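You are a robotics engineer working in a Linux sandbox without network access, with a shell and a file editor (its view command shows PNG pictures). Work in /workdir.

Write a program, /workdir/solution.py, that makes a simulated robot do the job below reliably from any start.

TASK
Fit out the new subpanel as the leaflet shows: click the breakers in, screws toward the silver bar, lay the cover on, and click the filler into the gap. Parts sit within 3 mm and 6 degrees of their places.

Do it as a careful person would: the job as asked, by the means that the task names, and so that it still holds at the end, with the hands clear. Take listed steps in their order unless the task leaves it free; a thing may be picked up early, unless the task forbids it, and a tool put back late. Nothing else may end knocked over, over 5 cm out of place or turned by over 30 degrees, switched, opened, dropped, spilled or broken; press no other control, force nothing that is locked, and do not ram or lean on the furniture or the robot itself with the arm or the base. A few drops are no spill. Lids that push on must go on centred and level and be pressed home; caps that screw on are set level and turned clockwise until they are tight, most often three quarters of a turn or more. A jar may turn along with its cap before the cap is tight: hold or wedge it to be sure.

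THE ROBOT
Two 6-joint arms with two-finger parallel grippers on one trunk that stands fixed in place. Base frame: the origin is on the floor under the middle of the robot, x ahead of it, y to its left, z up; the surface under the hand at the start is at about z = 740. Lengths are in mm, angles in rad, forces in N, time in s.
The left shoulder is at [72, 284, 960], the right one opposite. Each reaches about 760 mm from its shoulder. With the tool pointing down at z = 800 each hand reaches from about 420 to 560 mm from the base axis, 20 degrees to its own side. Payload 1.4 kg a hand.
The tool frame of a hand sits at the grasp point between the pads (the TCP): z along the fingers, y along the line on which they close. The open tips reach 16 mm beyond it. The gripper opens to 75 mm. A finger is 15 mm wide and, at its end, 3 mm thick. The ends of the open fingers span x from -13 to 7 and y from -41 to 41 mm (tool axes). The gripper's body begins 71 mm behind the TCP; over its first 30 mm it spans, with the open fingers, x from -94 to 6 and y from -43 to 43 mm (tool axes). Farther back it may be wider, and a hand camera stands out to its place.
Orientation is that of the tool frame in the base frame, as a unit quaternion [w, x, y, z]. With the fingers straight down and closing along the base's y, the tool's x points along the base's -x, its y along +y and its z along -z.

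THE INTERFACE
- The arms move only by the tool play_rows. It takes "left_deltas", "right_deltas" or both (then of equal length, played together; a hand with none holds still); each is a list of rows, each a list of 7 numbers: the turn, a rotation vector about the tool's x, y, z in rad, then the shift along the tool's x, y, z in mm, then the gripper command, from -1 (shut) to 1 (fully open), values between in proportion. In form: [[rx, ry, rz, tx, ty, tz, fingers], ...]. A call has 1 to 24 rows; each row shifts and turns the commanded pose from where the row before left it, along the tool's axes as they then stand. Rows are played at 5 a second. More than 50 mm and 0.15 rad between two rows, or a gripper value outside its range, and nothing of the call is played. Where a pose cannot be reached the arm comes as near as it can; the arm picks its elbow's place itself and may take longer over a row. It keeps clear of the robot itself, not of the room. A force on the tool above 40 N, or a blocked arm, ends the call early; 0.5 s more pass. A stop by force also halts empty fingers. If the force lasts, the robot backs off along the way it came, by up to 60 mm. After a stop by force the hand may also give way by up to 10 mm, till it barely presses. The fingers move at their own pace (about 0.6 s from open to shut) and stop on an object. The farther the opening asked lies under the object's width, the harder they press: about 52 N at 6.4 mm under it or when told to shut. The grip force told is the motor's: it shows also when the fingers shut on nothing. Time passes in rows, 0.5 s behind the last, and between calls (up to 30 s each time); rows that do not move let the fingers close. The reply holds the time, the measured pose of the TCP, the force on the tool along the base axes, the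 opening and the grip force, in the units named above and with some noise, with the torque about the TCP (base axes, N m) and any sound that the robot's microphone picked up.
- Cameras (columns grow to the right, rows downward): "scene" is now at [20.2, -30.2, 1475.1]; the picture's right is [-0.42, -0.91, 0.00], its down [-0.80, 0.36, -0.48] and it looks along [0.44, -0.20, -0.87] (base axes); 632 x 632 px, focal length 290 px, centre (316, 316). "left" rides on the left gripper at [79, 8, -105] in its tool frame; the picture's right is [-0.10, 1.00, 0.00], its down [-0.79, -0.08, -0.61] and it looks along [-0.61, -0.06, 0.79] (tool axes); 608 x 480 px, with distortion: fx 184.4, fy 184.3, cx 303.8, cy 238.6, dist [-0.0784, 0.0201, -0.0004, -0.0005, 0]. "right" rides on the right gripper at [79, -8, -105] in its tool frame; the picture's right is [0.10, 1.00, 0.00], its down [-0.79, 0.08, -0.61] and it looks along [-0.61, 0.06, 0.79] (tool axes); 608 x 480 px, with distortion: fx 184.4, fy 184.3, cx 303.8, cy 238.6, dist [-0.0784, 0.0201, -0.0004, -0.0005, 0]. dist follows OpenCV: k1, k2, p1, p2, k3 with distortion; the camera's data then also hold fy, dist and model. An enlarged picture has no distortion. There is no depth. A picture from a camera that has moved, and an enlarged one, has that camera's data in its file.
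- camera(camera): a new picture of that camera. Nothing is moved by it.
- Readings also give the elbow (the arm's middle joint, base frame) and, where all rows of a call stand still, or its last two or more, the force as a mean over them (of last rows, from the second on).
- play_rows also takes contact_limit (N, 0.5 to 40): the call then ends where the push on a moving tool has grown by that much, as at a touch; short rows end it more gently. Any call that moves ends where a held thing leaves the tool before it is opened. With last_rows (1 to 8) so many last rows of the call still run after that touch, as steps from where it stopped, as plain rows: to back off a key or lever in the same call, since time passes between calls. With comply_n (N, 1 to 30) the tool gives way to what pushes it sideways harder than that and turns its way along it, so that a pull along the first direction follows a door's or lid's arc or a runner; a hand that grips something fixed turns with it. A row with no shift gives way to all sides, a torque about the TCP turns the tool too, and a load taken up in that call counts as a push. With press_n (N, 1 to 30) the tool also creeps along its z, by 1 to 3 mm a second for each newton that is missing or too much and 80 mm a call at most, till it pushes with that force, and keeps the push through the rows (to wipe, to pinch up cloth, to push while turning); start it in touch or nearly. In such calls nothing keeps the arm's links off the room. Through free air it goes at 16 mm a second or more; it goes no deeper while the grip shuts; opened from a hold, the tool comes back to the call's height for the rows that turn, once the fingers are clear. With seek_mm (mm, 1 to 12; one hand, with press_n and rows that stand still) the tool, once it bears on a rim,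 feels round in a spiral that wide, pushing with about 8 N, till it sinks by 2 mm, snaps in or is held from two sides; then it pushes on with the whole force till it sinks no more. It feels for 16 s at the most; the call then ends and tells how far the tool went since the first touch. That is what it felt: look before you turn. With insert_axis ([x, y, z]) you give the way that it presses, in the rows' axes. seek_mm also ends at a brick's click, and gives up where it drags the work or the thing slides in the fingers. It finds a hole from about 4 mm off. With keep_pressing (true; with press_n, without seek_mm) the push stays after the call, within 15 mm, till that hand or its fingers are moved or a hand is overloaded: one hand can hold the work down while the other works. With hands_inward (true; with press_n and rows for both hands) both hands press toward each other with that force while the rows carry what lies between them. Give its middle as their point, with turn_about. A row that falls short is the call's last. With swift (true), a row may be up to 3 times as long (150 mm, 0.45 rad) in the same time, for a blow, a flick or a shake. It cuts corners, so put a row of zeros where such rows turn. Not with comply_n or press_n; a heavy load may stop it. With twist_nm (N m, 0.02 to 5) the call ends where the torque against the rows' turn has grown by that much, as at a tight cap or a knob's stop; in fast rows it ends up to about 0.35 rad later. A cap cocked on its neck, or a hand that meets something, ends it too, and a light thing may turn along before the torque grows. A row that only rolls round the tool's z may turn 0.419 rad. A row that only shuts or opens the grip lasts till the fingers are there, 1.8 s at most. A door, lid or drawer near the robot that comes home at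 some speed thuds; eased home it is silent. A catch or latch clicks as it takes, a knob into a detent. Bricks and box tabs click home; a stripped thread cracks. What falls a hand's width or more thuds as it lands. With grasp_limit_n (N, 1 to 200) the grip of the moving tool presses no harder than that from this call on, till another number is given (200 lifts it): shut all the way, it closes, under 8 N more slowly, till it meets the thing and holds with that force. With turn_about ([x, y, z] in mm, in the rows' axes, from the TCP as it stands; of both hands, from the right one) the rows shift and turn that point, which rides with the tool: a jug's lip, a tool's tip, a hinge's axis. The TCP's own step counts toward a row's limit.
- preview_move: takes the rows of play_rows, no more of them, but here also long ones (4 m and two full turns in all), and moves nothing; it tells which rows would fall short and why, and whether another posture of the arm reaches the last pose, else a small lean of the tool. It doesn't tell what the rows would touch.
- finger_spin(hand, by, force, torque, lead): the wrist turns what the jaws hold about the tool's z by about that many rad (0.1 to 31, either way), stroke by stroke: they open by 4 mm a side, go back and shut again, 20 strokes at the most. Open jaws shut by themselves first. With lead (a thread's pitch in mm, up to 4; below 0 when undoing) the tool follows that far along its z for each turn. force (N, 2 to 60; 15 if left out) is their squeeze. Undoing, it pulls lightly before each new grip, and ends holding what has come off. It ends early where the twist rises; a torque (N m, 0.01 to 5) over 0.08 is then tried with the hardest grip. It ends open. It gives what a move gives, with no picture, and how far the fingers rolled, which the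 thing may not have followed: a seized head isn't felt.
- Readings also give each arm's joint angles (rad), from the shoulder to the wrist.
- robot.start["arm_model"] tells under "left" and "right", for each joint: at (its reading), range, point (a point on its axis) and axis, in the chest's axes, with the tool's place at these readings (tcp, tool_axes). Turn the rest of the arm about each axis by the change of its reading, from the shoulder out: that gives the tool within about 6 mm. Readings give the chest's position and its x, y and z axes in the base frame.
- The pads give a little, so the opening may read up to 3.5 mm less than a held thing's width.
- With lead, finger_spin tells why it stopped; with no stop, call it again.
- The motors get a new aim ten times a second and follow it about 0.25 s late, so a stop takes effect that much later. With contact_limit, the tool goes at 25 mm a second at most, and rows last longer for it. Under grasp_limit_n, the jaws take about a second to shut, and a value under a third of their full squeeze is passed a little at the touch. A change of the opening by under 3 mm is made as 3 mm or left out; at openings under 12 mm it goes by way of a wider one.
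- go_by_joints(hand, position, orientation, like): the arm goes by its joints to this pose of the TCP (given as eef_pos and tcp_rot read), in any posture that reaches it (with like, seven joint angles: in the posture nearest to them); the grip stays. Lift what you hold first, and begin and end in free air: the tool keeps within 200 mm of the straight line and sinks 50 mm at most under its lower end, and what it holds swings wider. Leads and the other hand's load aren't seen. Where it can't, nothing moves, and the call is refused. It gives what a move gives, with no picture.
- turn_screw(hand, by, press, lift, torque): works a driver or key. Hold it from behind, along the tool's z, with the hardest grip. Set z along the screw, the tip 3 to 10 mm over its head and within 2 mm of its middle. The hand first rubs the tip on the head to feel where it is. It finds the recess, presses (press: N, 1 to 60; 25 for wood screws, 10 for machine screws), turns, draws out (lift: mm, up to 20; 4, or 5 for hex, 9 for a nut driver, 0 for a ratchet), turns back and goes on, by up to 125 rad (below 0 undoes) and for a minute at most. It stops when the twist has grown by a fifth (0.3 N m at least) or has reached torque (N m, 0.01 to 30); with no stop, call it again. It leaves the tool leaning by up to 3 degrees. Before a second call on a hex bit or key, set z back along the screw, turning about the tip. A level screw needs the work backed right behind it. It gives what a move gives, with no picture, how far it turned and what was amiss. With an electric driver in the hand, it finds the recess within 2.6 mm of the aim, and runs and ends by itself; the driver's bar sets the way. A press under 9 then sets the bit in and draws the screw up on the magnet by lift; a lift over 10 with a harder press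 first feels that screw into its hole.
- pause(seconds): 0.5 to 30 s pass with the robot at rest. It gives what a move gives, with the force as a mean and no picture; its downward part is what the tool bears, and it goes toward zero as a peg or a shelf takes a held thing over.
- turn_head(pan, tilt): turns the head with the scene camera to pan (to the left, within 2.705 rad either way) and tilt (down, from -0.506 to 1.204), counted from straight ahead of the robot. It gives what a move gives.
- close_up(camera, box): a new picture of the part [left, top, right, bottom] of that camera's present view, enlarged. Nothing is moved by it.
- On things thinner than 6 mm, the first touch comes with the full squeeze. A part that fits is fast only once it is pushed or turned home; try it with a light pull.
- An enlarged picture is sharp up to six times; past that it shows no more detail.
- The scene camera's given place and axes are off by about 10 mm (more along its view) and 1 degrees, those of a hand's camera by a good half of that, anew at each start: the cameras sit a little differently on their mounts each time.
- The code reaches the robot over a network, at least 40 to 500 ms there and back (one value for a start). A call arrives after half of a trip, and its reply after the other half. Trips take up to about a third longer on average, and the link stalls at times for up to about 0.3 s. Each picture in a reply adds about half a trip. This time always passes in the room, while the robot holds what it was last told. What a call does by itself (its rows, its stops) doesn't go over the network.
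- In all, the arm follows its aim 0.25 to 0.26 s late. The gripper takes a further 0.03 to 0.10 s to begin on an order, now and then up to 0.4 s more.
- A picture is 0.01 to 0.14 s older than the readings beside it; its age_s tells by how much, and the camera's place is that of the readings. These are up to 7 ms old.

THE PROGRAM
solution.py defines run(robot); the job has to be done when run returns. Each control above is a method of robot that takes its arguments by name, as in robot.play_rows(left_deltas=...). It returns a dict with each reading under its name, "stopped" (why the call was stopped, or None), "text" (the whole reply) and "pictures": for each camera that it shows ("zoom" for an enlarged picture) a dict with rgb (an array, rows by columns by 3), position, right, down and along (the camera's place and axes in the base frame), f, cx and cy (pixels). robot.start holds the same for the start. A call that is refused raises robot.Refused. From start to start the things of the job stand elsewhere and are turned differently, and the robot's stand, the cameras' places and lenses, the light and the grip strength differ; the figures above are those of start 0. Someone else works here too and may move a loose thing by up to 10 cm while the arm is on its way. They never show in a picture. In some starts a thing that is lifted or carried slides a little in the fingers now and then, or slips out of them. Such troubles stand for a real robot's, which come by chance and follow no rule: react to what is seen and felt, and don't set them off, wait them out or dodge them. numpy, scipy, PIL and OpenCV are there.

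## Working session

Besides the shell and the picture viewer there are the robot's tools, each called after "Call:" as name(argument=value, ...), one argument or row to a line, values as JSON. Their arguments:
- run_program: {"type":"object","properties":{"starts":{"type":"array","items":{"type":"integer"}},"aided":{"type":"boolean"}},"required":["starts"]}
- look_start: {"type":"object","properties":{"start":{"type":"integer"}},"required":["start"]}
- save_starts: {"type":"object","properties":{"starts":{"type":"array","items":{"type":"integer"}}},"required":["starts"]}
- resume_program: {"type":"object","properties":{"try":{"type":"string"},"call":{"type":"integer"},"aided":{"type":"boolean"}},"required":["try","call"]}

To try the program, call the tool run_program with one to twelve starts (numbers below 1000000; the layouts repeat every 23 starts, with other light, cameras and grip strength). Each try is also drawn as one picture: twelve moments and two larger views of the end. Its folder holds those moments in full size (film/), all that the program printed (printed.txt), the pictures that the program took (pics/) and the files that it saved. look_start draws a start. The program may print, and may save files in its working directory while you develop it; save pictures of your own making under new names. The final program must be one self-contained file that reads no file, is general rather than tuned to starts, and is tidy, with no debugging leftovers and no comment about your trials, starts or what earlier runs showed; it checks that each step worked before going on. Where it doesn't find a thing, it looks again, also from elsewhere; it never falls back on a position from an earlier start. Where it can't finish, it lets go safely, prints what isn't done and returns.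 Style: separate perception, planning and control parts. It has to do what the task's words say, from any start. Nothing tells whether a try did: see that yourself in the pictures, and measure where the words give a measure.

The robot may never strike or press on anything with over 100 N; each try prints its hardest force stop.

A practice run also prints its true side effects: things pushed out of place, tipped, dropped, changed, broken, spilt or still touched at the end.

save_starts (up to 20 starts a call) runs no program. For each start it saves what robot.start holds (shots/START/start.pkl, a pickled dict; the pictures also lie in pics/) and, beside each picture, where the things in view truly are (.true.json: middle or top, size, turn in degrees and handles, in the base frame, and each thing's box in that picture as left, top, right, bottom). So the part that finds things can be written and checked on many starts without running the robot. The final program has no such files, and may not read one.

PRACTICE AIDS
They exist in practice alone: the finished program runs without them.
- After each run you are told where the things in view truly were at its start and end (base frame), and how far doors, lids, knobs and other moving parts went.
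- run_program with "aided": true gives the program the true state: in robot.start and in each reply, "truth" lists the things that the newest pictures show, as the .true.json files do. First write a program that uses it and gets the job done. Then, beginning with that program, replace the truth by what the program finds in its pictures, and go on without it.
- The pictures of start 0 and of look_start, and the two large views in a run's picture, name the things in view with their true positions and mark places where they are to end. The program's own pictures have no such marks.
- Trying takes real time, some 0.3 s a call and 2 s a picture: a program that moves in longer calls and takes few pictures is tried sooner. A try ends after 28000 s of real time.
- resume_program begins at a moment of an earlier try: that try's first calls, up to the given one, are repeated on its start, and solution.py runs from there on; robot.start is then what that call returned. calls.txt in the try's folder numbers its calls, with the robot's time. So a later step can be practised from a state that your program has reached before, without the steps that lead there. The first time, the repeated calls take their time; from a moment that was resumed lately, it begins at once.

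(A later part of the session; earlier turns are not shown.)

```bash
cd /workdir; cat src/i_plan.py src/j_route.py src/l_push.py
```

```text
# ======================================================================================
# Planning: clearance and paths
# ======================================================================================

class Obstacles:
    """The table and a set of boxes above it."""

    def __init__(self, blocks):
        self.middles, self.halves, self.axes = (
            np.array([getattr(b, key) for b in blocks], np.float32) for key in ("middle", "half", "axes"))
        self.reach = np.einsum("bij,bj->bi", np.abs(self.axes), self.halves)

    def clearance(self, centres, radii, cap=30.0, table=True):
        """For each row of spheres the least room left, up to the cap."""
        room = np.full(centres.shape[:2], cap, np.float32)
        if table:
            room = np.minimum(room, centres[..., 2] - radii - TABLE)
        flat, room = centres.reshape(-1, 3).astype(np.float32), room.reshape(-1)
        radii = np.broadcast_to(radii, centres.shape[:2]).reshape(-1)
        low, high = (flat - radii[:, None]).min(0) - cap, (flat + radii[:, None]).max(0) + cap
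        for k in np.flatnonzero(((self.middles + self.reach > low) & (self.middles - self.reach < high)).all(1)):
            d = np.abs((flat - self.middles[k]) @ self.axes[k]) - self.halves[k]
            outside = np.maximum(d, 0)
            depth = np.sqrt(np.einsum("pi,pi->p", outside, outside)) + np.minimum(d.max(1), 0)
            room = np.minimum(room, depth - radii)
        return room.reshape(centres.shape[:2]).min(1)

    def room(self, poses, spheres, **options):
        """The same for spheres that ride with each of a stack of poses."""
        centres = spheres[:, :3] @ poses[:, :3, :3].transpose(0, 2, 1) + poses[:, None, :3, 3]
        return self.clearance(centres, spheres[:, 3], **options)


def filled(shape, size=14.0):
    """Spheres that fill a shape's blocks."""
    spheres = []
    for block in shape.blocks:
        radius = min(block.half.min(), size / 2)
        lines = [np.linspace(radius - h, h - radius, 1 + int(np.ceil(2 * (h - radius) / size))) for h in block.half]
        grid = np.stack(np.meshgrid(*lines), -1).reshape(-1, 3)
        spheres.append(np.column_stack([block.middle + grid @ block.axes.T, np.full(len(grid), radius)]))
    return np.concatenate(spheres)


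def joint_line(a, b, step=0.06):
    return a + np.linspace(0, 1, 2 + int(np.abs(b - a).max() / step))[:, None] * (b - a)


def find_path(arm, obstacles, spheres, goal, rng, margin=14.0):
    """Tool poses along straight lines in joint space from where the arm is to the goal, or None."""
    start, end = arm.solve(np.array([arm.pose(), goal]))[0]

    def room(line):
        poses = arm.place(line)
        links, radii = link_spheres(arm.solve(poses)[3])
        return np.minimum(obstacles.room(poses, spheres), obstacles.clearance(links, radii, table=False))

    ends = np.array([start, end])
    tips, slack = arm.place(ends)[:, :3, 3], room(ends) - 1.5

    def clear(a, b):
        line = joint_line(a, b, 0.03)
        away = np.linalg.norm(arm.place(line)[:, None, :3, 3] - tips, axis=-1)
        return (room(line) >= np.minimum((slack + 0.15 * away).min(1), margin)).all()

    def lifted(q, amount):
        return np.clip(q + amount * np.array([0, -0.45, 0.1, 0.05, 0, 0]), *(arm.kin.limits + [0.25, -0.25]).T)

    routes = [[]] + [[lifted(start, a), lifted(end, a)] for a in (0.3, 0.6, 1.0, 1.5)]
    for k in range(150):
        spread = np.array([0.1, 0.15, 0.25, 0.25, 0.2, 0.3]) * (0.4 + k / 75)
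        routes.append([lifted(q + rng.normal(size=6) * spread, rng.uniform(0.2, 1.5)) for q in ends])
    for route in routes:
        stops = [start, *route, end]
        if all(clear(a, b) for a, b in zip(stops, stops[1:])):
            line = np.concatenate([joint_line(a, b, 0.09)[1:] for a, b in zip(stops, stops[1:])])
            return [*arm.place(line[:-1]), goal]
    return None
# ======================================================================================
# Planning: grasps, and routes of a part from grasp to grasp by way of the table
# ======================================================================================

BACK_OFF = 35.0


class Grasp:
    """The tool's pose in a part's frame, closing across a block of it."""

    def __init__(self, block, axis, approach, flip, anchor, retreat, others, spare=16.0):
        closing = np.eye(3)[axis] * (-1 if flip else 1)
        R = np.column_stack([np.cross(closing, approach), closing, approach])
        self.T, self.width = pose(R, anchor - R @ PAD), 2 * block.half[axis]
        self.opening = min(self.width + spare, OPEN)
        spheres = np.concatenate([hand_spheres(self.width), hand_spheres(self.opening)])
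        for _ in range(6):
            room = min((b.depth(apply(self.T, spheres[:, :3])) - spheres[:, 3]).min() for b in others)
            self.T = shifted(self.T, retreat * max(1.2 - room, 0))
        lines = [[m] if k == axis else np.arange(m - h + 0.5, m + h, 1.0)
                 for k, (m, h) in enumerate(zip(block.middle, block.half))]
        points = np.stack(np.meshgrid(*lines), -1).reshape(-1, 3)
        x, _, z = apply(inv(self.T), points).T
        covered = points[(z < TIP - 1) & (x < 8) & (x > finger_back(z))]
        self.area = np.count_nonzero((z < TIP - 1) & (z > -12) & (x < 8) & (x > finger_back(z)))
        self.footprint = (covered.min(0) + covered.max(0)) / 2 if len(covered) else anchor
        self.penalty = 0.0


def leaning_grasps(block, axis, leans, height, others, spare=16.0, depth=0.0):
    """Grasps across a block from above, leaning about the line on which the fingers close."""
    sideways = np.eye(3)[1 - axis]
    grasps = []
    for flip, lean in itertools.product((False, True), np.radians(sorted({*leans, *np.negative(leans)}))):
        anchor = np.r_[block.middle[:2], height] + sideways * np.sin(lean) * depth
        grasps.append(Grasp(block, axis, -np.sin(lean) * sideways - np.cos(lean) * EZ, flip, anchor, EZ, others, spare))
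    return grasps


def firm(grasps, least, ample):
    for grasp in grasps:
        grasp.penalty += 0.35 * max(0, ample - grasp.area) / (ample - least)
    return [g for g in grasps if g.area >= least]


def breaker_grasps(shape):
    body, nose, toggle = shape.blocks
    grasps = leaning_grasps(nose, 1, (0, 12, 24, 35), 56, [body, toggle])
    for grasp in grasps:
        grasp.T = shifted(grasp.T, -grasp.footprint[0] * EX)
    grasps += leaning_grasps(nose, 1, (45, 52, 58, 66, 78, 90), 56, [body, toggle], depth=nose.half[0] - 15.5)
    for flip, side, end, lean in itertools.product((False, True), (1, -1), (1, -1), (0, 20, 35, 48)):
        approach = rot_z(side * end * lean) @ (-side * EX)
        anchor = np.array([side * (body.half[0] - 13), end * 27, 26])
        grasps.append(Grasp(body, 2, approach, flip, anchor, end * EY, [nose, toggle]))
        grasps[-1].penalty = 0.2
    return firm(grasps, 95, 130)


def cover_grasps(shape):
    corners = np.concatenate([b.corners() for b in shape.blocks[4:]])
    collar = Block(*np.stack([corners.min(0), corners.max(0)], 1))
    return firm(leaning_grasps(collar, 1, (0, 12, 24, 33), collar.low[2] + 4, shape.blocks[:4]), 90, 130)


def filler_grasps(shape):
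    plug, flange, handle = shape.blocks
    grasps = [g for axis in (0, 1) for g in leaning_grasps(handle, axis, (0, 12, 24, 35, 45, 52), 14, [flange], 14 - 4 * (1 - axis))]
    return firm(grasps, 60, 95)


def shortfall(value, least, ample):
    """A cost that grows as a margin shrinks, and has no bound under the least one."""
    return np.where(value < least, np.inf, np.maximum(ample - value, 0) ** 2 / (ample - least) ** 2)


def backed(poses, distance):
    return shifted(poses, -distance * poses[..., :3, 2])


def guarded(opening):
    """The hand's spheres, with more to spare round its body than round its fingertips, and its camera's sight."""
    spheres = hand_spheres(opening)
    spheres[:, 3] += np.clip(-spheres[:, 2] / 25, 0, 4)
    return np.concatenate([spheres, SIGHT_LINE])


def strain(arm, tools, lift=25.0):
    """The cost of working at each of a stack of tool poses, by the arm's reach and joints."""
    cost = np.zeros(len(tools))
    for poses in (tools, backed(tools, BACK_OFF), raised(tools, lift)):
        alive = np.isfinite(cost)
        if alive.any():
            _, reach, turn, _ = arm.solve(poses[alive])
            cost[alive] = np.maximum(cost[alive], 0.6 * shortfall(reach, 4, 30) + 0.6 * shortfall(turn, 0.05, 0.25))
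    return cost


def crowding(arm, obstacles, tools, grasp):
    """The cost of working at each of a stack of tool poses, by the room round hand and arm."""
    wide, shut = guarded(grasp.opening), guarded(grasp.width)
    room = np.min([obstacles.room(backed(tools, d), wide) for d in (0, BACK_OFF / 2, BACK_OFF)]
                  + [obstacles.room(raised(tools, h), shut) + 0.5 for h in (0, 12, 30)], 0)
    links = obstacles.clearance(*link_spheres(arm.solve(tools)[3]), table=False)
    return 0.8 * shortfall(np.minimum(room, links), 2, 9)


def workable(arm, obstacles, tool, opening):
    """Whether the hand can work at a pose at all, now that things are known more closely than when planned."""
    _, reach, turn, _ = arm.solve(tool[None])
    return reach[0] > 0 and turn[0] > 0 and obstacles.room(tool[None], hand_spheres(opening))[0] > 0


class Router:
    """Finds the cheapest series of picks and set-downs that brings a part to a goal."""

    def __init__(self, arms, shape, grasps, rests, spots):
        self.shape, self.body = shape, filled(shape)
        self.holds = [(arm, grasp) for arm in arms for grasp in grasps]
        turned = np.array([pose(rot_z(yaw)) for yaw in range(0, 360, 20)])
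        level = Obstacles([Block(sym(1), sym(1), sym(1))])
        self.places, self.strain = [], []
        for rest in (resting(shape, R) for R in rests):
            places = np.concatenate([shifted(turned @ rest, [x, y, 0]) for x, y in spots])
            costs = np.full((len(places), len(self.holds)), np.inf, np.float32)
            for k, (arm, grasp) in enumerate(self.holds):
                room = level.room((rest @ grasp.T)[None], guarded(grasp.opening))[0]
                near = np.linalg.norm(places[:, :2, 3] - arm.kin.base[:2], axis=1) < 640
                if room >= 2:
                    costs[near, k] = strain(arm, places[near] @ grasp.T) + grasp.penalty + 0.8 * shortfall(room, 2, 9)
            useful = np.isfinite(costs).any(1)
            self.places.append(places[useful])
            self.strain.append(costs[useful])
        self.places, self.strain = np.concatenate(self.places), np.concatenate(self.strain)

    def costs_at(self, T, obstacles, lift=25.0, among=None):
        """The cost of each hold with the part at one pose."""
        costs = np.full(len(self.holds), np.inf)
        for k in range(len(costs)) if among is None else np.flatnonzero(np.isfinite(among)):
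            arm, grasp = self.holds[k]
            tool = (T @ grasp.T)[None]
            if tool[0, 2, 2] < -0.2:
                cost = strain(arm, tool, lift)[0] + grasp.penalty
                if np.isfinite(cost):
                    costs[k] = cost + crowding(arm, obstacles, tool, grasp)[0]
        return costs

    def route(self, start, goal, obstacles, fewest=0):
        """From the costs of the holds at start and goal: the total cost and the (hold, place) steps."""
        free = obstacles.room(self.places, np.array([[*self.shape.middle, 0]]), cap=200, table=False)
        radius = np.sort(np.ptp(self.shape.corners, axis=0))[1] / 2
        rows = np.flatnonzero(free > radius + 12)
        costs = self.strain[rows] + (0.3 * np.maximum(radius + 90 - free[rows], 0) / 80)[:, None]
        checked = set()
        for _ in range(400):
            to_go, choices = [goal], []
            for _ in range(4):
                leave = costs + to_go[-1]
                via = costs + (leave.min(1) + 1.0)[:, None]
                choices.append((via.argmin(0), leave.argmin(1)))
                to_go.append(via.min(0))
            totals = start + np.array(to_go)
            totals[:fewest] = np.inf
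            depth, hold = np.unravel_index(totals.argmin(), totals.shape)
            if not np.isfinite(totals.min()):
                break
            steps = []
            for place_for, hold_for in choices[:depth][::-1]:
                steps.append((hold, place_for[hold]))
                hold = hold_for[place_for[hold]]
            unchecked = [row for _, row in steps if row not in checked]
            if not unchecked:
                return totals.min(), [(k, self.places[rows[row]]) for k, row in steps] + [(hold, None)]
            for row in unchecked:
                checked.add(row)
                T = self.places[rows[row]]
                fits = obstacles.room(T[None], self.body, table=False)[0] > 15
                costs[row] = np.maximum(costs[row], self.costs_at(T, obstacles, among=costs[row])) if fits else np.inf
        return np.inf, []
# ======================================================================================
# Planning: sliding a thing over the table with the shut fingers
# ======================================================================================

POSTURES = np.array([rot_z(swing) @ rot_y(elevation - 90) @ DOWN @ rot_z(roll)
                     for swing in (-22, 0, 22) for elevation in (20, 25, 31, 38, 46, 56, 70, 85)
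                     for roll in (-90, -65, -35, 0, 35, 65, 90)])


class Face:
    """A place on an upright face of a thing where a fingertip may push."""

    def __init__(self, point, normal, top, bite):
        self.point, self.normal, self.top, self.tip = point, normal, top, max(TABLE + 3, top - bite)


def faces_of(thing, blocks, bite):
    faces, T = [], thing.T
    for block in (b.moved(T) for b in blocks):
        up = int(np.abs(block.axes[2]).argmax())
        top = block.middle[2] + block.half[up]
        for k, sign in itertools.product({0, 1, 2} - {up}, (1, -1)):
            normal, along = sign * block.axes[:, k], 3 - k - up
            span = max(block.half[along] - 5, 0)
            tipping = top - TABLE > 0.75 * np.ptp(thing.corners @ normal) / 2 + 12
            for s in np.linspace(-span, span, 1 + 2 * int(np.ceil(np.sqrt(span) / 2))):
                point = block.middle + normal * block.half[k] + block.axes[:, along] * s
                face = Face(point, normal, top, top if tipping else bite)
                if thing.shape.depth(apply(inv(T), np.r_[(point + 5 * normal)[:2], face.tip + 3])) > 2:
                    faces.append(face)
    return faces


def sliding(thing, face, slant, length, steps=8):
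    """The motions of a thing, one step after the other, under a push that keeps its slant to a face."""
    size = np.ptp(thing.shape.corners @ thing.T[:3, :3].T, axis=0)
    force, lever = rot_z(slant) @ -face.normal, (face.point - thing.middle) * [1, 1, 0]
    turn = np.cross(lever, force) / (0.4 * np.hypot(*size[:2])) ** 2
    scale = min(length / np.linalg.norm(force + np.cross(turn, lever)), 0.4 / (abs(turn[2]) + 1e-9)) / steps
    step = nudged(np.eye(4), np.r_[force, turn] * scale, thing.middle)
    return np.array(list(itertools.accumulate([step] * steps, np.matmul)))


def touching(arm, face):
    """Tool poses, one for each posture, that touch a face, and how far each reaches past it."""
    R = rot_z(heading(face.point - arm.kin.base)) @ POSTURES
    fingers = hand_spheres(0)[:2 * len(FINGER)]
    centres, radii = fingers[:, :3] @ R.transpose(0, 2, 1), fingers[:, 3]
    height = face.tip - (centres[..., 2] - radii)[:, fingers[:, 2] > 5].min(1)
    below = centres[..., 2] + height[:, None] - 0.5 * radii < face.top
    ahead = np.where(below, radii - centres @ face.normal, -np.inf)
    first = ahead.argmax(1)
    contact = centres[np.arange(len(R)), first] - radii[first, None] * face.normal
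    tools = np.tile(np.eye(4), (len(R), 1, 1))
    tools[:, :3, :3], tools[:, :2, 3], tools[:, 2, 3] = R, face.point[:2] - contact[:, :2], height
    return tools, np.maximum((R @ PAD - contact) @ face.normal, 0)


def stroke_for(arm, face, way, own, others):
    """The cost and poses of the best posture for a push along a way: above the start, at it, and onward."""
    tools, overhang = touching(arm, face)
    offsets = [5 * face.normal + h * EZ for h in (45, 22, 10, 0)] + [p - face.point for p in way]
    cost = overhang / 60
    for offset in (offsets[0], offsets[3], offsets[-1]):
        _, reach, turn, _ = arm.solve(shifted(tools, offset))
        cost = cost + 0.3 * shortfall(reach, 2, 25) + 0.3 * shortfall(turn, 0.05, 0.25)
    spheres = guarded(0)
    for k in np.argsort(cost)[:min(40, np.isfinite(cost).sum())]:
        poses = np.array([shifted(tools[k], offset) for offset in offsets])
        room = min(own.room(poses[:4], spheres).min(), others.room(poses, spheres, table=False).min() - 3)
        if room > 1.5 and others.clearance(*link_spheres(arm.solve(poses)[3]), table=False).min() > 10:
            return cost[k], [poses[0], *poses[3:]]
    return np.inf, None


def plan_push(arms, thing, faces, others, wish, length):
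    """The push that lowers wish(poses) the most: arm, tool poses and the thing's new pose, or None."""
    T, body = thing.T, filled(thing.shape)
    own = Obstacles([b.moved(T) for b in thing.shape.blocks])
    least_room = min(8, others.room(T[None], body, table=False)[0] - 0.5)
    pushes = [(face, sliding(thing, face, slant, length)) for face in faces for slant in (0, -18, 18)
              if min(np.linalg.norm((face.point - arm.kin.base)[:2]) for arm in arms) < 770]
    gains = [wish(T[None]) - wish(motions @ T) for _, motions in pushes]
    best, plan = 0.5, None
    for k in np.argsort([-g.max() for g in gains]):
        face, motions = pushes[k]
        if gains[k].max() <= best:
            break
        free = np.cumprod(others.room(motions @ T, body, table=False) > least_room)
        last = int((gains[k] * free).argmax())
        gain = gains[k][last] * free[last]
        for arm in arms if gain > best else ():
            cost, tools = stroke_for(arm, face, [apply(M, face.point) for M in motions[:last + 1]], own, others)
            if gain / (1 + 0.5 * cost) > best:
                best, plan = gain / (1 + 0.5 * cost), (arm, tools, motions[last] @ T)
    return plan
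```

```bash
cd /workdir; cat tmp/dev.py; cat lg.sh; cat m.py; cut -c1-200 runs/022_start1/log.txt | head -120
```

```text
import pickle,time,os,sys,types,traceback,functools
np.set_printoptions(precision=1,suppress=True,linewidth=200)
CFG=dict(resume=None,stop=None)
_S=dict(n=0,calls=0,job=None,t0=time.time(),tag='')
_F=[]
def log(*a):
    if not _F: _F.append(open('log.txt','w'))
    _print('[%d %.0f]'%(_S['calls'],_S['job'].link.last['time'] if _S['job'] else 0),*a,file=_F[0],flush=True)
import builtins
_print=builtins.print
def print(*a): log('PRINT',*a); _print('[%d]'%_S['calls'],*[str(x)[:110] for x in a])
_call=Link.call
def call(self,name,**k):
    r=_call(self,name,**k); _S['calls']+=1
    if name=='play_rows':
        side='left' if 'left_deltas' in k else 'right'
        heard=[l for l in r['text'].split('\n') if l.startswith('heard')]
        if (r['stopped'] and 'as much as' not in r['stopped']) or heard: log('   !',side,r['stopped'],heard,r[side+'_force'],r[side+'_finger_gap'])
    return r
Link.call=call
_bf=Eyes.best_fit
def best_fit(self,view,shape,T,spread,pivot,solids,slides=()):
    fit=_bf(self,view,shape,T,spread,pivot,solids,slides); _S['fit']=fit
    if view.width<1000:
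        _S['n']+=1
        im=(255*(view.rgb/255.)**.7).astype(np.uint8).copy()
        for p in Edges(view,shape,fit.T,3,solids).pixels: cv2.circle(im,tuple(np.round(p*16).astype(int)),12,(0,255,0),-1,cv2.LINE_AA,4)
        cv2.putText(im,'#%d %s %.2f'%(_S['n'],_S['tag'],fit.score),(5,18),0,.6,(255,0,0),2)
        cv2.imwrite('n%03d.jpg'%_S['n'],im[:,:,::-1],[1,80])
        if 'cover' in _S['tag'] or 'filler' in _S['tag'] or (_S['tag']=='panel' and _S['job'].site.cover not in _S['job'].site.things):
            pickle.dump(dict(jpg=cv2.imencode('.jpg',view.rgb,[1,95])[1],f=view.f,centre=view.centre,cam=view.T,tool=view.tool,T=fit.T,prior=T,spread=spread,pivot=pivot,solids=solids,tag=_S['tag'],score=fit.score),open('v%03d.pkl'%_S['n'],'wb'))
    _S['txt']='#%d sc %.2f least %.2f merit %.2f moved %s %.1fdeg'%(_S['n'],fit.score,fit.least,fit.merit,twist_between(T,fit.T,pivot)[:3],gap(T,fit.T)[1])
    return fit
Eyes.best_fit=best_fit
_look=Eyes.look
def look(self,sensor,thing,view=None):
    _S['tag']=thing.kind; v=_look(self,sensor,thing,view); x=''
    if isinstance(thing,Breaker):
        x='sure %.2f'%thing.sureness
        if v is not None and isinstance(sensor,Arm):
            m=colour_misfits(v,thing.shape,thing.T,self.screens(sensor,v,thing)); x+=' col '+' '.join('%s%.1f'%(k[0],m[k]) for k in m)
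    log('    look',getattr(sensor,'side','head'),thing.kind,_S['txt'],x,'' if v is not None else 'FAILED'); return v
Eyes.look=look
_lih=Eyes.look_in_hand
def lih(self,arm,view=None,doubt=1.0):
    _S['tag']='hand '+arm.load.kind; v=_lih(self,arm,view,doubt); D=inv(arm.grasp.T)@inv(arm.hold)
    log('    inhand',_S['txt'],'off nominal',D[:3,3],np.degrees(rotvec(D[:3,:3])),'' if v is not None else 'FAILED'); return v
Eyes.look_in_hand=lih
def desc(g):
    d=g.T[:3,2]; return ('N%+.0f'%np.degrees(np.arctan2(-d[0]-d[1],-d[2])) if g.width<51 else 'H')+'/%d'%g.area
def wrap_(cls,name,before=None,after=None):
    f=getattr(cls,name)
    def g(self,*a,**k):
        if before: before(self,*a,**k)
        r=f(self,*a,**k)
        if after: after(self,r,*a,**k)
        return r
    setattr(cls,name,g)
wrap_(Hands,'pick',lambda s,a,p,g:log('  pick',a.side,p.kind,desc(g),p.middle))
wrap_(Hands,'set_down',lambda s,a,P:(_S.pop('seat',0),None)[1] or log('  set_down',a.side,apply(P,a.load.shape.middle),'up' if P[2,2]>.9 else 'lie'))
wrap_(Hands,'push',lambda s,t,a,tools,e:log('  push',a.side,t.kind,t.middle,'->',apply(e,t.shape.middle),'at',apply(inv(t.T),apply(tools[1],PAD))),lambda s,r,t,*a:log('  pushed to',t.middle,'%.0f'%heading(t.T[:3,0])))
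wrap_(Hands,'install',lambda s,a,seat,*r:(_S.update(seat=seat),log('  install',a.side,a.load.kind,desc(a.grasp))))
def rel(a): 
    D=inv(_S['job'].site.panel.T@_S['seat'])@a.pose()@a.hold; return '%s %s'%(D[:3,3],np.degrees(rotvec(D[:3,:3])))
wrap_(Hands,'sight',None,lambda s,r,a,seat:log('    rel',rel(a)))
wrap_(Hands,'lower_into',None,lambda s,r,a,*x:log('    lowered',rel(a),'F',a.read('force')))
wrap_(Hands,'press_home',None,lambda s,r,a:log('    pressed',r,rel(a),'F',a.read('force')))
wrap_(Arm,'feel_down',None,lambda s,r,*a:log('    feel left %.1f'%r,s.read('force')))
wrap_(Arm,'bear',None,lambda s,r,f:log('      bear %.1f'%f,s.read('force'),s.read('wrist_torque'),rel(s) if s.load is not None and 'seat' in _S else ''))
wrap_(Job,'look_near',lambda s,p:log('  look_near',p))
wrap_(Arm,'set_opening',None,lambda s,r,o:log('    opening %.0f ->'%o,s.read('finger_gap'),s.read('force')))
_follow=Arm.follow
def follow(self,poses,step=40.,turn=7.,**k):
    r=_follow(self,poses,step,turn,**k)
    if len(poses) and step>=40:
        d,a=gap(self.pose(),poses[-1])
        if d>8 or a>3: log('    path end error %.1f mm %.1f deg'%(d,a),self.side,poses[0][:3,3],poses[-1][:3,3],self.pose()[:3,3],len(poses),self.joints().round(2).tolist(),[l for l in self.link.last['text'].split('\n') if not l.startswith(('left','right','chest','head','time'))])
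    return r
Arm.follow=follow
_cm=calibrate_mount
def calibrate_mount(arm):
    r=_cm(arm); log('  mount',arm.side,r,(arm.mount-arm.mount_told)[:3,3],'%.1f'%gap(arm.mount,arm.mount_told)[1]); return r
def _module():
    m=types.ModuleType('sol'); m.__dict__.update(globals()); sys.modules['sol']=m
    for c in list(globals().values()):
        if isinstance(c,type) and c.__module__==__name__: c.__module__='sol'
def save(job,name):
    _module(); r=job.link.robot; job.link.robot=None; job.link.last.pop('pictures',None)
    pickle.dump((job,_S['calls']),open(name,'wb')); job.link.robot=r
class Stop(Exception): pass
_att=Job.attempt
def attempt(self,step,*a):
    name=step.__name__+''.join(str(x) for x in a if np.isscalar(x))
    log('STEP',name,'real %.0f'%(time.time()-_S['t0'])); save(self,'ck_%s.pkl'%name)
    if name==CFG['stop']: raise Stop
    return _att(self,step,*a)
Job.attempt=attempt
wrap_(Job,'look_round',None,lambda s,r:log('  survey',[(t.kind[:3],t.middle[:2].round().astype(int).tolist()) for t in s.site.placed()]))
def run(robot):
    if CFG['resume']:
        _module(); job,_S['calls']=pickle.load(open('/workdir/runs/'+CFG['resume'],'rb')); job.link.robot=robot; job.link.last.update(robot.start); job.link.clicks=getattr(job.link,'clicks',0); [setattr(t,'lost_near',getattr(t,'lost_near',None)) for t in job.site.things]; job.site.routers.clear()
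    else: job=Job(robot)
    _S['job']=job
    try: job.run(); print('FINISHED real %.0f'%(time.time()-_S['t0']))
    except Stop: log('stopped')
    except GiveUp: print('GAVE UP'); save(job,'ck_fail.pkl')
    except Exception: log(traceback.format_exc()); _print(traceback.format_exc()[-500:]); save(job,'ck_fail.pkl')
#!/bin/bash
# lg.sh run from to : log lines between calls
awk -v a=$2 -v b=$3 '{n=substr($1,2)+0; if($1 ~ /^\[/) on=(n>=a&&n<=b); if(on) print}' /workdir/runs/$1/log.txt | sed 's/  */ /g' | cut -c1-${4:-170}
import sys,glob
from PIL import Image
run=glob.glob(f'/workdir/runs/{sys.argv[1]}*')[0]; cols=int(sys.argv[2]); W=int(sys.argv[3]); ids=[]
for a in sys.argv[4:]:
    if '-' in a: x,y=a.split('-'); ids+=range(int(x),int(y)+1)
    else: ids.append(int(a))
ims=[Image.open(f'{run}/n{i:03d}.jpg') for i in ids]; H=int(W*480/608)
M=Image.new('RGB',(W*min(cols,len(ims)),H*((len(ims)+cols-1)//cols)))
for k,i in enumerate(ims): M.paste(i.resize((W,H),Image.LANCZOS),((k%cols)*W,(k//cols)*H))
M.save('/workdir/tmp/a.png')
[224 289] STEP fit_breaker10 real 135
[224 289]   pick left twenty N+66/146 [310.6 433.5 752.6]
[228 300]     look left twenty #1 sc 0.76 least 0.71 merit 0.75 moved [-5.2 -2.2  3.1] 0.8deg sure 1.90 col t0.2 f6.2 g5.5 d7.2 
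[231 302]     look left twenty #2 sc 0.69 least 0.64 merit 0.69 moved [ 0.3 -1.3  0. ] 0.4deg sure 2.37 col t0.1 f6.3 g5.4 d7.2 
[235 307]     opening 0 -> 41.2 [-0.8, -1.1, 1.9]
[237 308]     inhand #3 sc 0.73 least 0.60 merit 0.73 moved [ 0.5  0.2 -0.2] 0.7deg off nominal [ 0.7 -0.   0. ] [ 0.1 -0.7 -0.2] 
[237 308]   set_down left [315.   72.5 777.5] up
[241 317]     inhand #4 sc 0.86 least 0.80 merit 0.86 moved [-0.  -0.2 -0. ] 0.2deg off nominal [ 0.8 -0.  -0.2] [ 0.  -0.9 -0.3] 
[250 324]     feel left -6.8 [0.9, 0.0, 8.4]
[251 325]       bear 1.5 [-1.1, -0.6, 1.5] [-0.07, 0.06, 0.01] 
[252 327]     opening 58 -> 58.3 [1.4, -0.5, 0.2]
[254 328]     look left twenty #5 sc 0.87 least 0.85 merit 0.86 moved [ 1.8 -1.1 -6.3] 0.7deg sure 2.84 col t0.4 f7.0 g5.7 d7.7 
[254 328]   pick right twenty N-58/130 [317.6  69.6 777.5]
[260 352]     look right twenty #6 sc 0.73 least 0.60 merit 0.72 moved [-3.9 -3.4 -1. ] 0.7deg sure 3.21 col t0.2 f6.4 g5.7 d7.2 
[263 355]     look right twenty #7 sc 0.83 least 0.77 merit 0.82 moved [-1.4  2.2  0. ] 0.1deg sure 3.80 col t0.4 f5.9 g5.5 d6.7 
[266 358]     opening 0 -> 41.2 [0.0, -1.2, -1.4]
[268 360]     inhand #8 sc 0.87 least 0.82 merit 0.87 moved [ 0.4 -1.5 -0.8] 0.7deg off nominal [-1.5  0.1  0.9] [-0.1  0.3 -0.6] 
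[268 360]   install right twenty N-58/130
[273 366]     look right panel #9 sc 0.77 least 0.72 merit 0.76 moved [ 2.1 -3.1  0.2] 0.3deg  
[274 366]     inhand #10 sc 0.88 least 0.85 merit 0.88 moved [-0. -0. -0.] 0.1deg off nominal [-1.5  0.1  1. ] [-0.1  0.3 -0.6] 
[279 372]     feel left -2.8 [5.2, 2.6, -2.2]
[281 373]     look right panel #11 sc 0.78 least 0.72 merit 0.78 moved [ 1.  -1.1 -0.8] 0.1deg  
[281 373]     inhand #12 sc 0.85 least 0.82 merit 0.85 moved [-0.   0.1 -0.1] 0.3deg off nominal [-1.5  0.1  0.8] [-0.2  0.1 -0.7] 
[281 373]     rel [ 1.7  0.3 43.5] [-0.1  0.  -0.1]
[286 378]     feel left -1.6 [-8.4, -4.1, -0.2]
[288 379]     look right panel #13 sc 0.77 least 0.70 merit 0.76 moved [-0.9  0.9 -0. ] 0.3deg  
[288 379]     inhand #14 sc 0.78 least 0.67 merit 0.78 moved [-0.1 -0.6  0.7] 2.4deg off nominal [-1.6  0.1  1.8] [-0.1  2.4 -0.7] 
[288 379]     rel [ 1.5 -0.8 14.6] [-0.1 -2.3  0.1]
[295 385]     feel left 0.8 [5.9, 4.0, -2.4]
[295 385]     lowered [0.7 0.4 0.8] [-0.1 -0.4 -0.1] F [5.9, 4.0, -2.4]
[296 386]       bear 1.5 [-6.6, -3.8, -0.1] [-0.01, 0.02, -0.01] [ 0.  -1.4  0. ] [-0.4 -0.  -0. ]
[297 387]       bear 6.0 [-6.9, -5.0, 5.6] [0.08, -0.03, 0.02] [ 1.5  2.1 -2.8] [ 0.5 -0.3  0.5]
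[298 388]       bear 8.5 [3.3, -0.6, 8.2] [-0.07, -0.04, 0.04] [ 1.6  4.2 -4.1] [ 1.2 -0.6  0.4]
[299 389]       bear 11.0 [-5.9, -3.8, 10.6] [-0.06, -0.05, -0.03] [ 0.3  2.5 -4.8] [ 1.1 -0.5  0.4]
[300 390]       bear 13.5 [3.4, 0.2, 12.5] [-0.11, -0.09, -0.06] [-0.1  4.9 -6.2] [ 1.6 -1.   0.7]
[301 390]       bear 16.0 [1.5, -0.8, 15.1] [-0.09, 0.04, -0.05] [-0.6  4.3 -6.9] [ 1.3 -1.1  0.8]
[302 391]       bear 18.5 [-4.7, -3.0, 17.4] [-0.08, 0.0, -0.03] [-1.4  4.1 -8.5] [ 1.7 -1.   0.8]
[303 392]    ! right None ['heard: snap'] [-0.9, -2.7, 19.5] 41.2
[303 392]       bear 21.0 [-0.9, -2.7, 19.5] [-0.13, -0.49, -0.3] [ -2.5   7.2 -11.4] [ 2.5 -0.8  0.6]
[304 393]       bear 0.0 [-6.6, -3.4, 8.3] [0.38, -0.42, -0.3] [-2.6  2.6 -6.5] [ 1.9 -0.3  0.7]
[305 394]       bear 0.0 [-3.3, -1.2, 3.1] [0.37, 0.01, 0.19] [-1.2  3.7 -4.7] [ 1.8 -0.1  0.8]
[305 394]     pressed True [-1.2  3.7 -4.7] [ 1.8 -0.1  0.8] F [-3.3, -1.2, 3.1]
[306 396]    ! right None ['heard: pop'] [-0.5, -0.6, 3.9] 58.3
[306 396]     opening 58 -> 58.3 [-0.5, -0.6, 3.9]
[307 397]    ! right None ['heard: snap'] [8.6, 4.9, -2.1] 58.3
[307 397] STEP fit_breaker9 real 208
[307 397]   pick right fifteen N+45/171 [ 598.  -486.   752.6]
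[310 405]     look right fifteen #15 sc 0.82 least 0.80 merit 0.80 moved [-0.6 -2.3 -2.8] 1.7deg sure 0.73 col t6.6 f1.7 g6.0 d4.7 
[313 407]     look right fifteen #16 sc 0.75 least 0.60 merit 0.75 moved [-0.6  0.6 -0.8] 0.2deg sure 1.20 col t6.9 f1.8 g6.1 d4.8 
[318 412]     opening 0 -> 41.4 [-0.3, -0.7, 0.4]
[320 414]     inhand #17 sc 0.77 least 0.62 merit 0.76 moved [-0.3 -0.  -1.8] 0.2deg off nominal [-1.5 -0.1 -1.1] [0.2 0.1 0. ] 
[320 414]   set_down right [ 270.  -467.5  777.5] up
[324 420]     inhand #18 sc 0.83 least 0.69 merit 0.83 moved [-0.  -0.  -0.1] 0.1deg off nominal [-1.4 -0.1 -1.2] [0.2 0.1 0. ] 
[333 428]     feel left 0.2 [4.2, 1.1, 7.5]
[334 428]       bear 1.5 [-0.5, -0.2, 2.5] [-0.12, -0.05, 0.08] 
[335 430]     opening 58 -> 58.3 [-1.7, 0.7, 4.8]
[337 431]     look right fifteen #19 sc 0.80 least 0.77 merit 0.80 moved [-0.6 -0.7  2. ] 0.8deg sure 1.13 col t6.2 f2.0 g6.0 d5.1 
[337 431]   pick right fifteen N-58/130 [ 268.  -468.   777.5]
[340 439]     look right fifteen #20 sc 0.79 least 0.75 merit 0.77 moved [-5.1 -3.1 -2.5] 1.0deg sure 1.66 col t6.4 f1.0 g5.5 d4.3 
[343 441]     look right fifteen #21 sc 0.84 least 0.79 merit 0.83 moved [ 1.3 -0.5 -0.3] 0.7deg sure 2.20 col t5.9 f0.2 g4.3 d3.2 
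[346 445]     opening 0 -> 41.2 [0.1, 0.9, -0.5]
[348 446]     inhand #22 sc 0.88 least 0.85 merit 0.88 moved [-1.5 -0.5 -1.4] 0.6deg off nominal [-1.9 -0.1  0.6] [-0.  -0.6  0.2] 
[348 446]   install right fifteen N-58/130
[352 455]     look right panel #23 sc 0.73 least 0.69 merit 0.73 moved [ 0.6 -1.3 -2. ] 0.6deg  
[353 455]     inhand #24 sc 0.93 least 0.90 merit 0.93 moved [ 0.  -0.1  0. ] 0.2deg off nominal [-2.  -0.   0.8] [ 0.  -0.3  0.2] 
[358 461]     feel left -0.3 [1.5, 0.6, -0.9]
[359 461]     look right panel #25 sc 0.75 least 0.70 merit 0.74 moved [-1.1  1.9  0.5] 0.2deg  
[359 461]     inhand #26 sc 0.87 least 0.81 merit 0.87 moved [ 0.   0.5 -0.2] 0.6deg off nominal [-1.8 -0.1  0.2] [-0.  -0.9  0.2] 
[359 461]     rel [-5.9 -1.3 41. ] [ 0.   0.8 -0.3]
[364 466]     feel left -1.2 [5.6, 3.3, -1.4]
[366 467]     look right panel #27 sc 0.75 least 0.70 merit 0.75 moved [0.4 0.3 0.4] 0.2deg  
[366 467]     inhand #28 sc 0.77 least 0.68 merit 0.77 moved [-0.1 -0.3  0.2] 0.7deg off nominal [-1.9 -0.1  0.5] [ 0.2 -0.4  0.4] 
[366 467]     rel [-2.7  0.8 13.8] [ 0.1 -0.5  0.4]
[374 474]     feel left -0.4 [0.7, -0.2, -0.2]
[374 474]     lowered [-1.1  0.1 -0.4] [0.2 0.1 0.2] F [0.7, -0.2, -0.2]
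[375 475]       bear 1.5 [2.2, 1.2, 1.8] [-0.16, 0.04, 0.01] [-0.5  0.2 -1.7] [ 0.1 -0.3  0.1]
[376 476]       bear 6.0 [2.6, 0.9, 4.2] [-0.19, 0.1, 0.0] [-0.2  0.5 -2.3] [ 0.2 -0.5  0.3]
[377 476]       bear 8.5 [-4.3, -2.5, 5.1] [0.02, 0.06, 0.03] [-1.2 -0.2 -3.5] [ 0.1 -0.3  0.1]
[378 477]       bear 11.0 [-4.6, -4.9, 10.7] [-0.21, -0.04, 0.08] [-1.   1.6 -5.5] [ 0.8 -0.5  0.1]
[379 478]       bear 13.5 [-3.1, -3.6, 14.9] [-0.14, -0.02, -0.01] [-1.5  2.5 -6.6] [ 1.  -0.8  0.2]
[380 479]       bear 16.0 [-2.9, -3.7, 16.3] [-0.18, -0.08, 0.03] [-2.3  3.9 -8.4] [ 1.8 -0.8  0.3]
[381 480]    ! right None ['heard: snap'] [1.3, -0.4, 17.9] 41.2
[381 480]       bear 18.5 [1.3, -0.4, 17.9] [-0.37, 0.04, 0.06] [-1.8  4.9 -9.4] [ 1.5 -1.1  0.4]
[382 481]       bear 0.0 [-7.2, -3.1, 7.1] [0.26, -0.32, -0.18] [-2.6  0.6 -5.7] [ 1.3 -0.5  0.3]
[383 482]       bear 0.0 [-3.1, -0.2, 1.3] [0.37, -0.1, 0.2] [-0.5  3.1 -4. ] [ 1.4 -0.5  0.6]
[383 482]     pressed True [-0.5  3.1 -4. ] [ 1.4 -0.5  0.6] F [-3.1, -0.2, 1.3]
[384 483]     opening 58 -> 58.0 [2.7, 0.7, 2.9]
[385 485]    ! right None ['heard: pop'] [4.0, 2.5, -1.2] 58.0
[385 485] STEP fit_breaker8 real 274
[385 485]   pick right fifteen H/133 [ 458.4 -246.7  752.6]
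[386 490]    ! right None ['heard: snap'] [4.2, 0.0, 0.2] 68.1
[390 496]     look right fifteen #29 sc 0.77 least 0.73 merit 0.77 moved [ 0.8  1.5 -0.8] 0.6deg sure 0.57 col t6.5 f0.8 g5.5 d4.1 
[393 498]     look right fifteen #30 sc 0.81 least 0.73 merit 0.81 moved [ 0.1  0.7 -0.3] 0.2deg sure 0.57 col t2.6 f0.7 g3.4 d0.5 
[395 501]     opening 0 -> 51.4 [0.6, 1.0, 2.7]
[397 502]     inhand #31 sc 0.79 least 0.54 merit 0.79 moved [ 0.1 -0.1  0.4] 0.2deg off nominal [ 0.1 -0.1  0.4] [0.1 0.  0.2] 
[397 502]   set_down right [315.   72.5 752.6] lie
[400 510]     inhand #32 sc 0.76 least 0.69 merit 0.74 moved [-0.4  0.7  0. ] 0.8deg off nominal [ 0.1 -0.8  0.4] [ 0.7 -0.   0.7] 
[404 514]     feel left 1.8 [-2.8, -4.3, 8.2]
[405 515]       bear 1.5 [-3.4, -3.9, 5.8] [0.24, 0.0, 0.03] 
[406 516]     opening 68 -> 68.5 [-2.2, -2.1, 0.6]
[408 518]     look right fifteen #33 sc 0.77 least 0.69 merit 0.76 moved [ 1.8 -0.5  2.8] 0.8deg sure 0.57 col t1.3 f0.4 g2.7 d0.6 
[408 518]   pick left fifteen N+45/171 [314.6  71.3 752.6]
[414 532]     look left fifteen #34 sc 0.82 least 0.77 merit 0.81 moved [ 3.6 -1.1 -0.6] 1.4deg sure 1.04 col t5.0 f2.5 g4.8 d5.9 
[417 534]     look left fifteen #35 sc 0.74 least 0.66 merit 0.74 moved [-0.  -0.1 -0.6] 0.1deg sure 1.19 col t6.1 f0.1 g4.6 d3.2 
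[425 542]     opening 0 -> 41.4 [-0.1, 0.4, 0.0]
[427 543]     inhand #36 sc 0.82 least 0.64 merit 0.81 moved [ 0.1 -0.1  0.2] 0.9deg off nominal [ 0.2 -0.1  0.1] [-0.6  0.  -0.7] 
[427 543]   set_down left [315.   72.5 777.5] up
[432 557]     inhand #37 sc 0.62 least 0.52 merit 0.62 moved [-0.   0.   0.1] 0.1deg off nominal [ 0.2 -0.1  0.1] [-0.7  0.  -0.7] 
[441 565]     feel left -1.4 [-1.4, 4.2, 13.3]
[442 565]       bear 1.5 [0.4, 0.0, 5.5] [0.02, 0.04, 0.0] 
[443 567]     opening 58 -> 58.3 [2.7, 0.0, 2.6]
[445 568]     look left fifteen #38 sc 0.70 least 0.65 merit 0.70 moved [ 0.3 -0.1  2. ] 1.0deg sure 1.09 col t5.6 f3.0 g5.5 d6.1 
[445 568]   pick right fifteen N-58/130 [314.2  70.9 777.5]
[452 583]     look right fifteen #39 sc 0.82 least 0.79 merit 0.80 moved [-2.2 -0.1 -1. ] 1.4deg sure 1.67 col t5.8 f1.8 g5.3 d5.2 
[455 585]     look right fifteen #40 sc 0.81 least 0.73 merit 0.81 moved [-0.9  1.9  0.5] 0.5deg sure 2.25 col t5.5 f0.6 g4.4 d4.2 
[462 592]     opening 0 -> 41.2 [-0.9, -0.1, -0.6]
[464 593]     inhand #41 sc 0.92 least 0.90 merit 0.92 moved [-0.8 -1.3 -0.3] 0.3deg off nominal [-1.1  0.   1.1] [-0.   0.1 -0.3] 
[464 593]   install right fifteen N-58/130
[467 598]     look right panel #42 sc 0.70 least 0.65 merit 0.70 moved [ 0.8 -0.1 -1.9] 0.3deg  
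[468 598]     inhand #43 sc 0.94 least 0.91 merit 0.94 moved [ 0.1  0.  -0. ] 0.1deg off nominal [-1.1  0.1  1.1] [ 0.1  0.1 -0.3] 
```

```bash
cd /workdir; ./lg.sh 022_start1 468 600 150; ls runs/022_start1 | grep -v '^n[0-9]' | head -30; sed -n '300,310p;382,388p' runs/022_start1/calls.txt | cut -c1-250
```

```text
[468 598] inhand #43 sc 0.94 least 0.91 merit 0.94 moved [ 0.1 0. -0. ] 0.1deg off nominal [-1.1 0.1 1.1] [ 0.1 0.1 -0.3] 
[473 604] feel left -0.1 [-2.3, -0.4, -0.4]
[474 604] look right panel #44 sc 0.76 least 0.72 merit 0.76 moved [-0.1 -1.2 0.2] 0.1deg 
[474 604] inhand #45 sc 0.83 least 0.76 merit 0.83 moved [0. 0.3 0. ] 0.1deg off nominal [-0.9 0.1 0.9] [ 0.1 0.1 -0.3] 
[474 604] rel [-2.4 -1. 41.7] [-0.3 -0.1 0. ]
[477 608] feel left 0.3 [1.2, 0.8, 1.2]
[478 608] look right panel #46 sc 0.76 least 0.74 merit 0.76 moved [-0.1 0.4 -0.4] 0.1deg 
[478 608] inhand #47 sc 0.81 least 0.78 merit 0.81 moved [-0.1 -0.1 -0.1] 0.2deg off nominal [-1.1 0. 0.9] [ 0.2 0. -0.2] 
[478 608] rel [-2.9 0.4 16.5] [ 0.2 -0. 0. ]
[484 614] feel left 0.4 [0.2, 0.2, 0.6]
[484 614] lowered [-0.5 0.7 0.4] [ 0. -0.3 0. ] F [0.2, 0.2, 0.6]
[485 614] bear 1.5 [-1.4, -1.1, 2.0] [0.01, 0.08, 0.0] [-0.8 0.6 -1.1] [ 0.2 -0.3 0. ]
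[486 615] bear 6.0 [-2.9, -1.0, 4.1] [-0.08, -0.03, -0.05] [-0.9 1.5 -2. ] [ 0.7 -0.5 0. ]
[487 616] bear 8.5 [-3.1, -2.1, 7.7] [-0.02, 0.02, -0.16] [-0.3 2.7 -3.3] [ 1.1 -0.3 0.2]
[488 617] bear 11.0 [2.7, -1.4, 10.1] [-0.2, -0.12, -0.12] [ 0.1 4.3 -4.3] [ 1.7 -0.7 -0.3]
[489 618] bear 13.5 [3.2, 0.9, 10.9] [-0.04, 0.0, -0.05] [-0.4 3. -4.8] [ 1.4 -0.8 -0.3]
[490 618] bear 16.0 [-3.9, -2.5, 13.2] [-0.07, -0.03, -0.12] [-1.7 2.6 -6.1] [ 1.7 -0.8 -0.2]
[491 619] bear 18.5 [-4.3, -2.6, 18.9] [-0.16, -0.21, -0.08] [-2.5 4.9 -8.4] [ 2.1 -0.9 -0.2]
[492 620] bear 21.0 [-4.4, -4.0, 21.0] [-0.3, -0.36, -0.22] [-2.5 5.6 -8.8] [ 2.3 -1. -0.1]
[493 621] ! right None ['heard: snap'] [-2.4, -0.5, 21.0] 41.4
[493 621] bear 23.5 [-2.4, -0.5, 21.0] [-0.31, -0.29, -0.59] [ -4.1 7.1 -11.9] [ 2.3 -1.1 -0.3]
[494 622] bear 0.0 [-3.3, -1.6, 7.7] [0.34, -0.33, 0.07] [-1.8 3.7 -6.8] [ 1.8 -0.4 -0.1]
[495 623] bear 0.0 [8.0, 4.5, 4.6] [-0.13, 0.49, 0.55] [-1.2 2. -4.6] [ 1.2 -0.2 -0.1]
[495 623] pressed True [-1.2 2. -4.6] [ 1.2 -0.2 -0.1] F [8.0, 4.5, 4.6]
[496 624] opening 58 -> 58.2 [-3.0, -0.7, 7.1]
[497 626] STEP fit_breaker6 real 370
[497 626] stopped
calls.txt
ck_fit_breaker10.pkl
ck_fit_breaker6.pkl
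ck_fit_breaker8.pkl
ck_fit_breaker9.pkl
film
film.png
log.txt
pics
printed.txt
solution.py
300 389.6 s play_rows
301 390.4 s play_rows
302 391.2 s play_rows
303 392.1 s play_rows
304 393.3 s play_rows
305 394.1 s play_rows
306 395.6 s play_rows
307 396.9 s play_rows
308 402.9 s play_rows
309 405.1 s play_rows
310 405.1 s close_up
382 480.9 s play_rows
383 481.7 s play_rows
384 483.2 s play_rows
385 484.6 s play_rows
386 490.5 s play_rows
387 494.3 s play_rows
388 495.2 s play_rows
```

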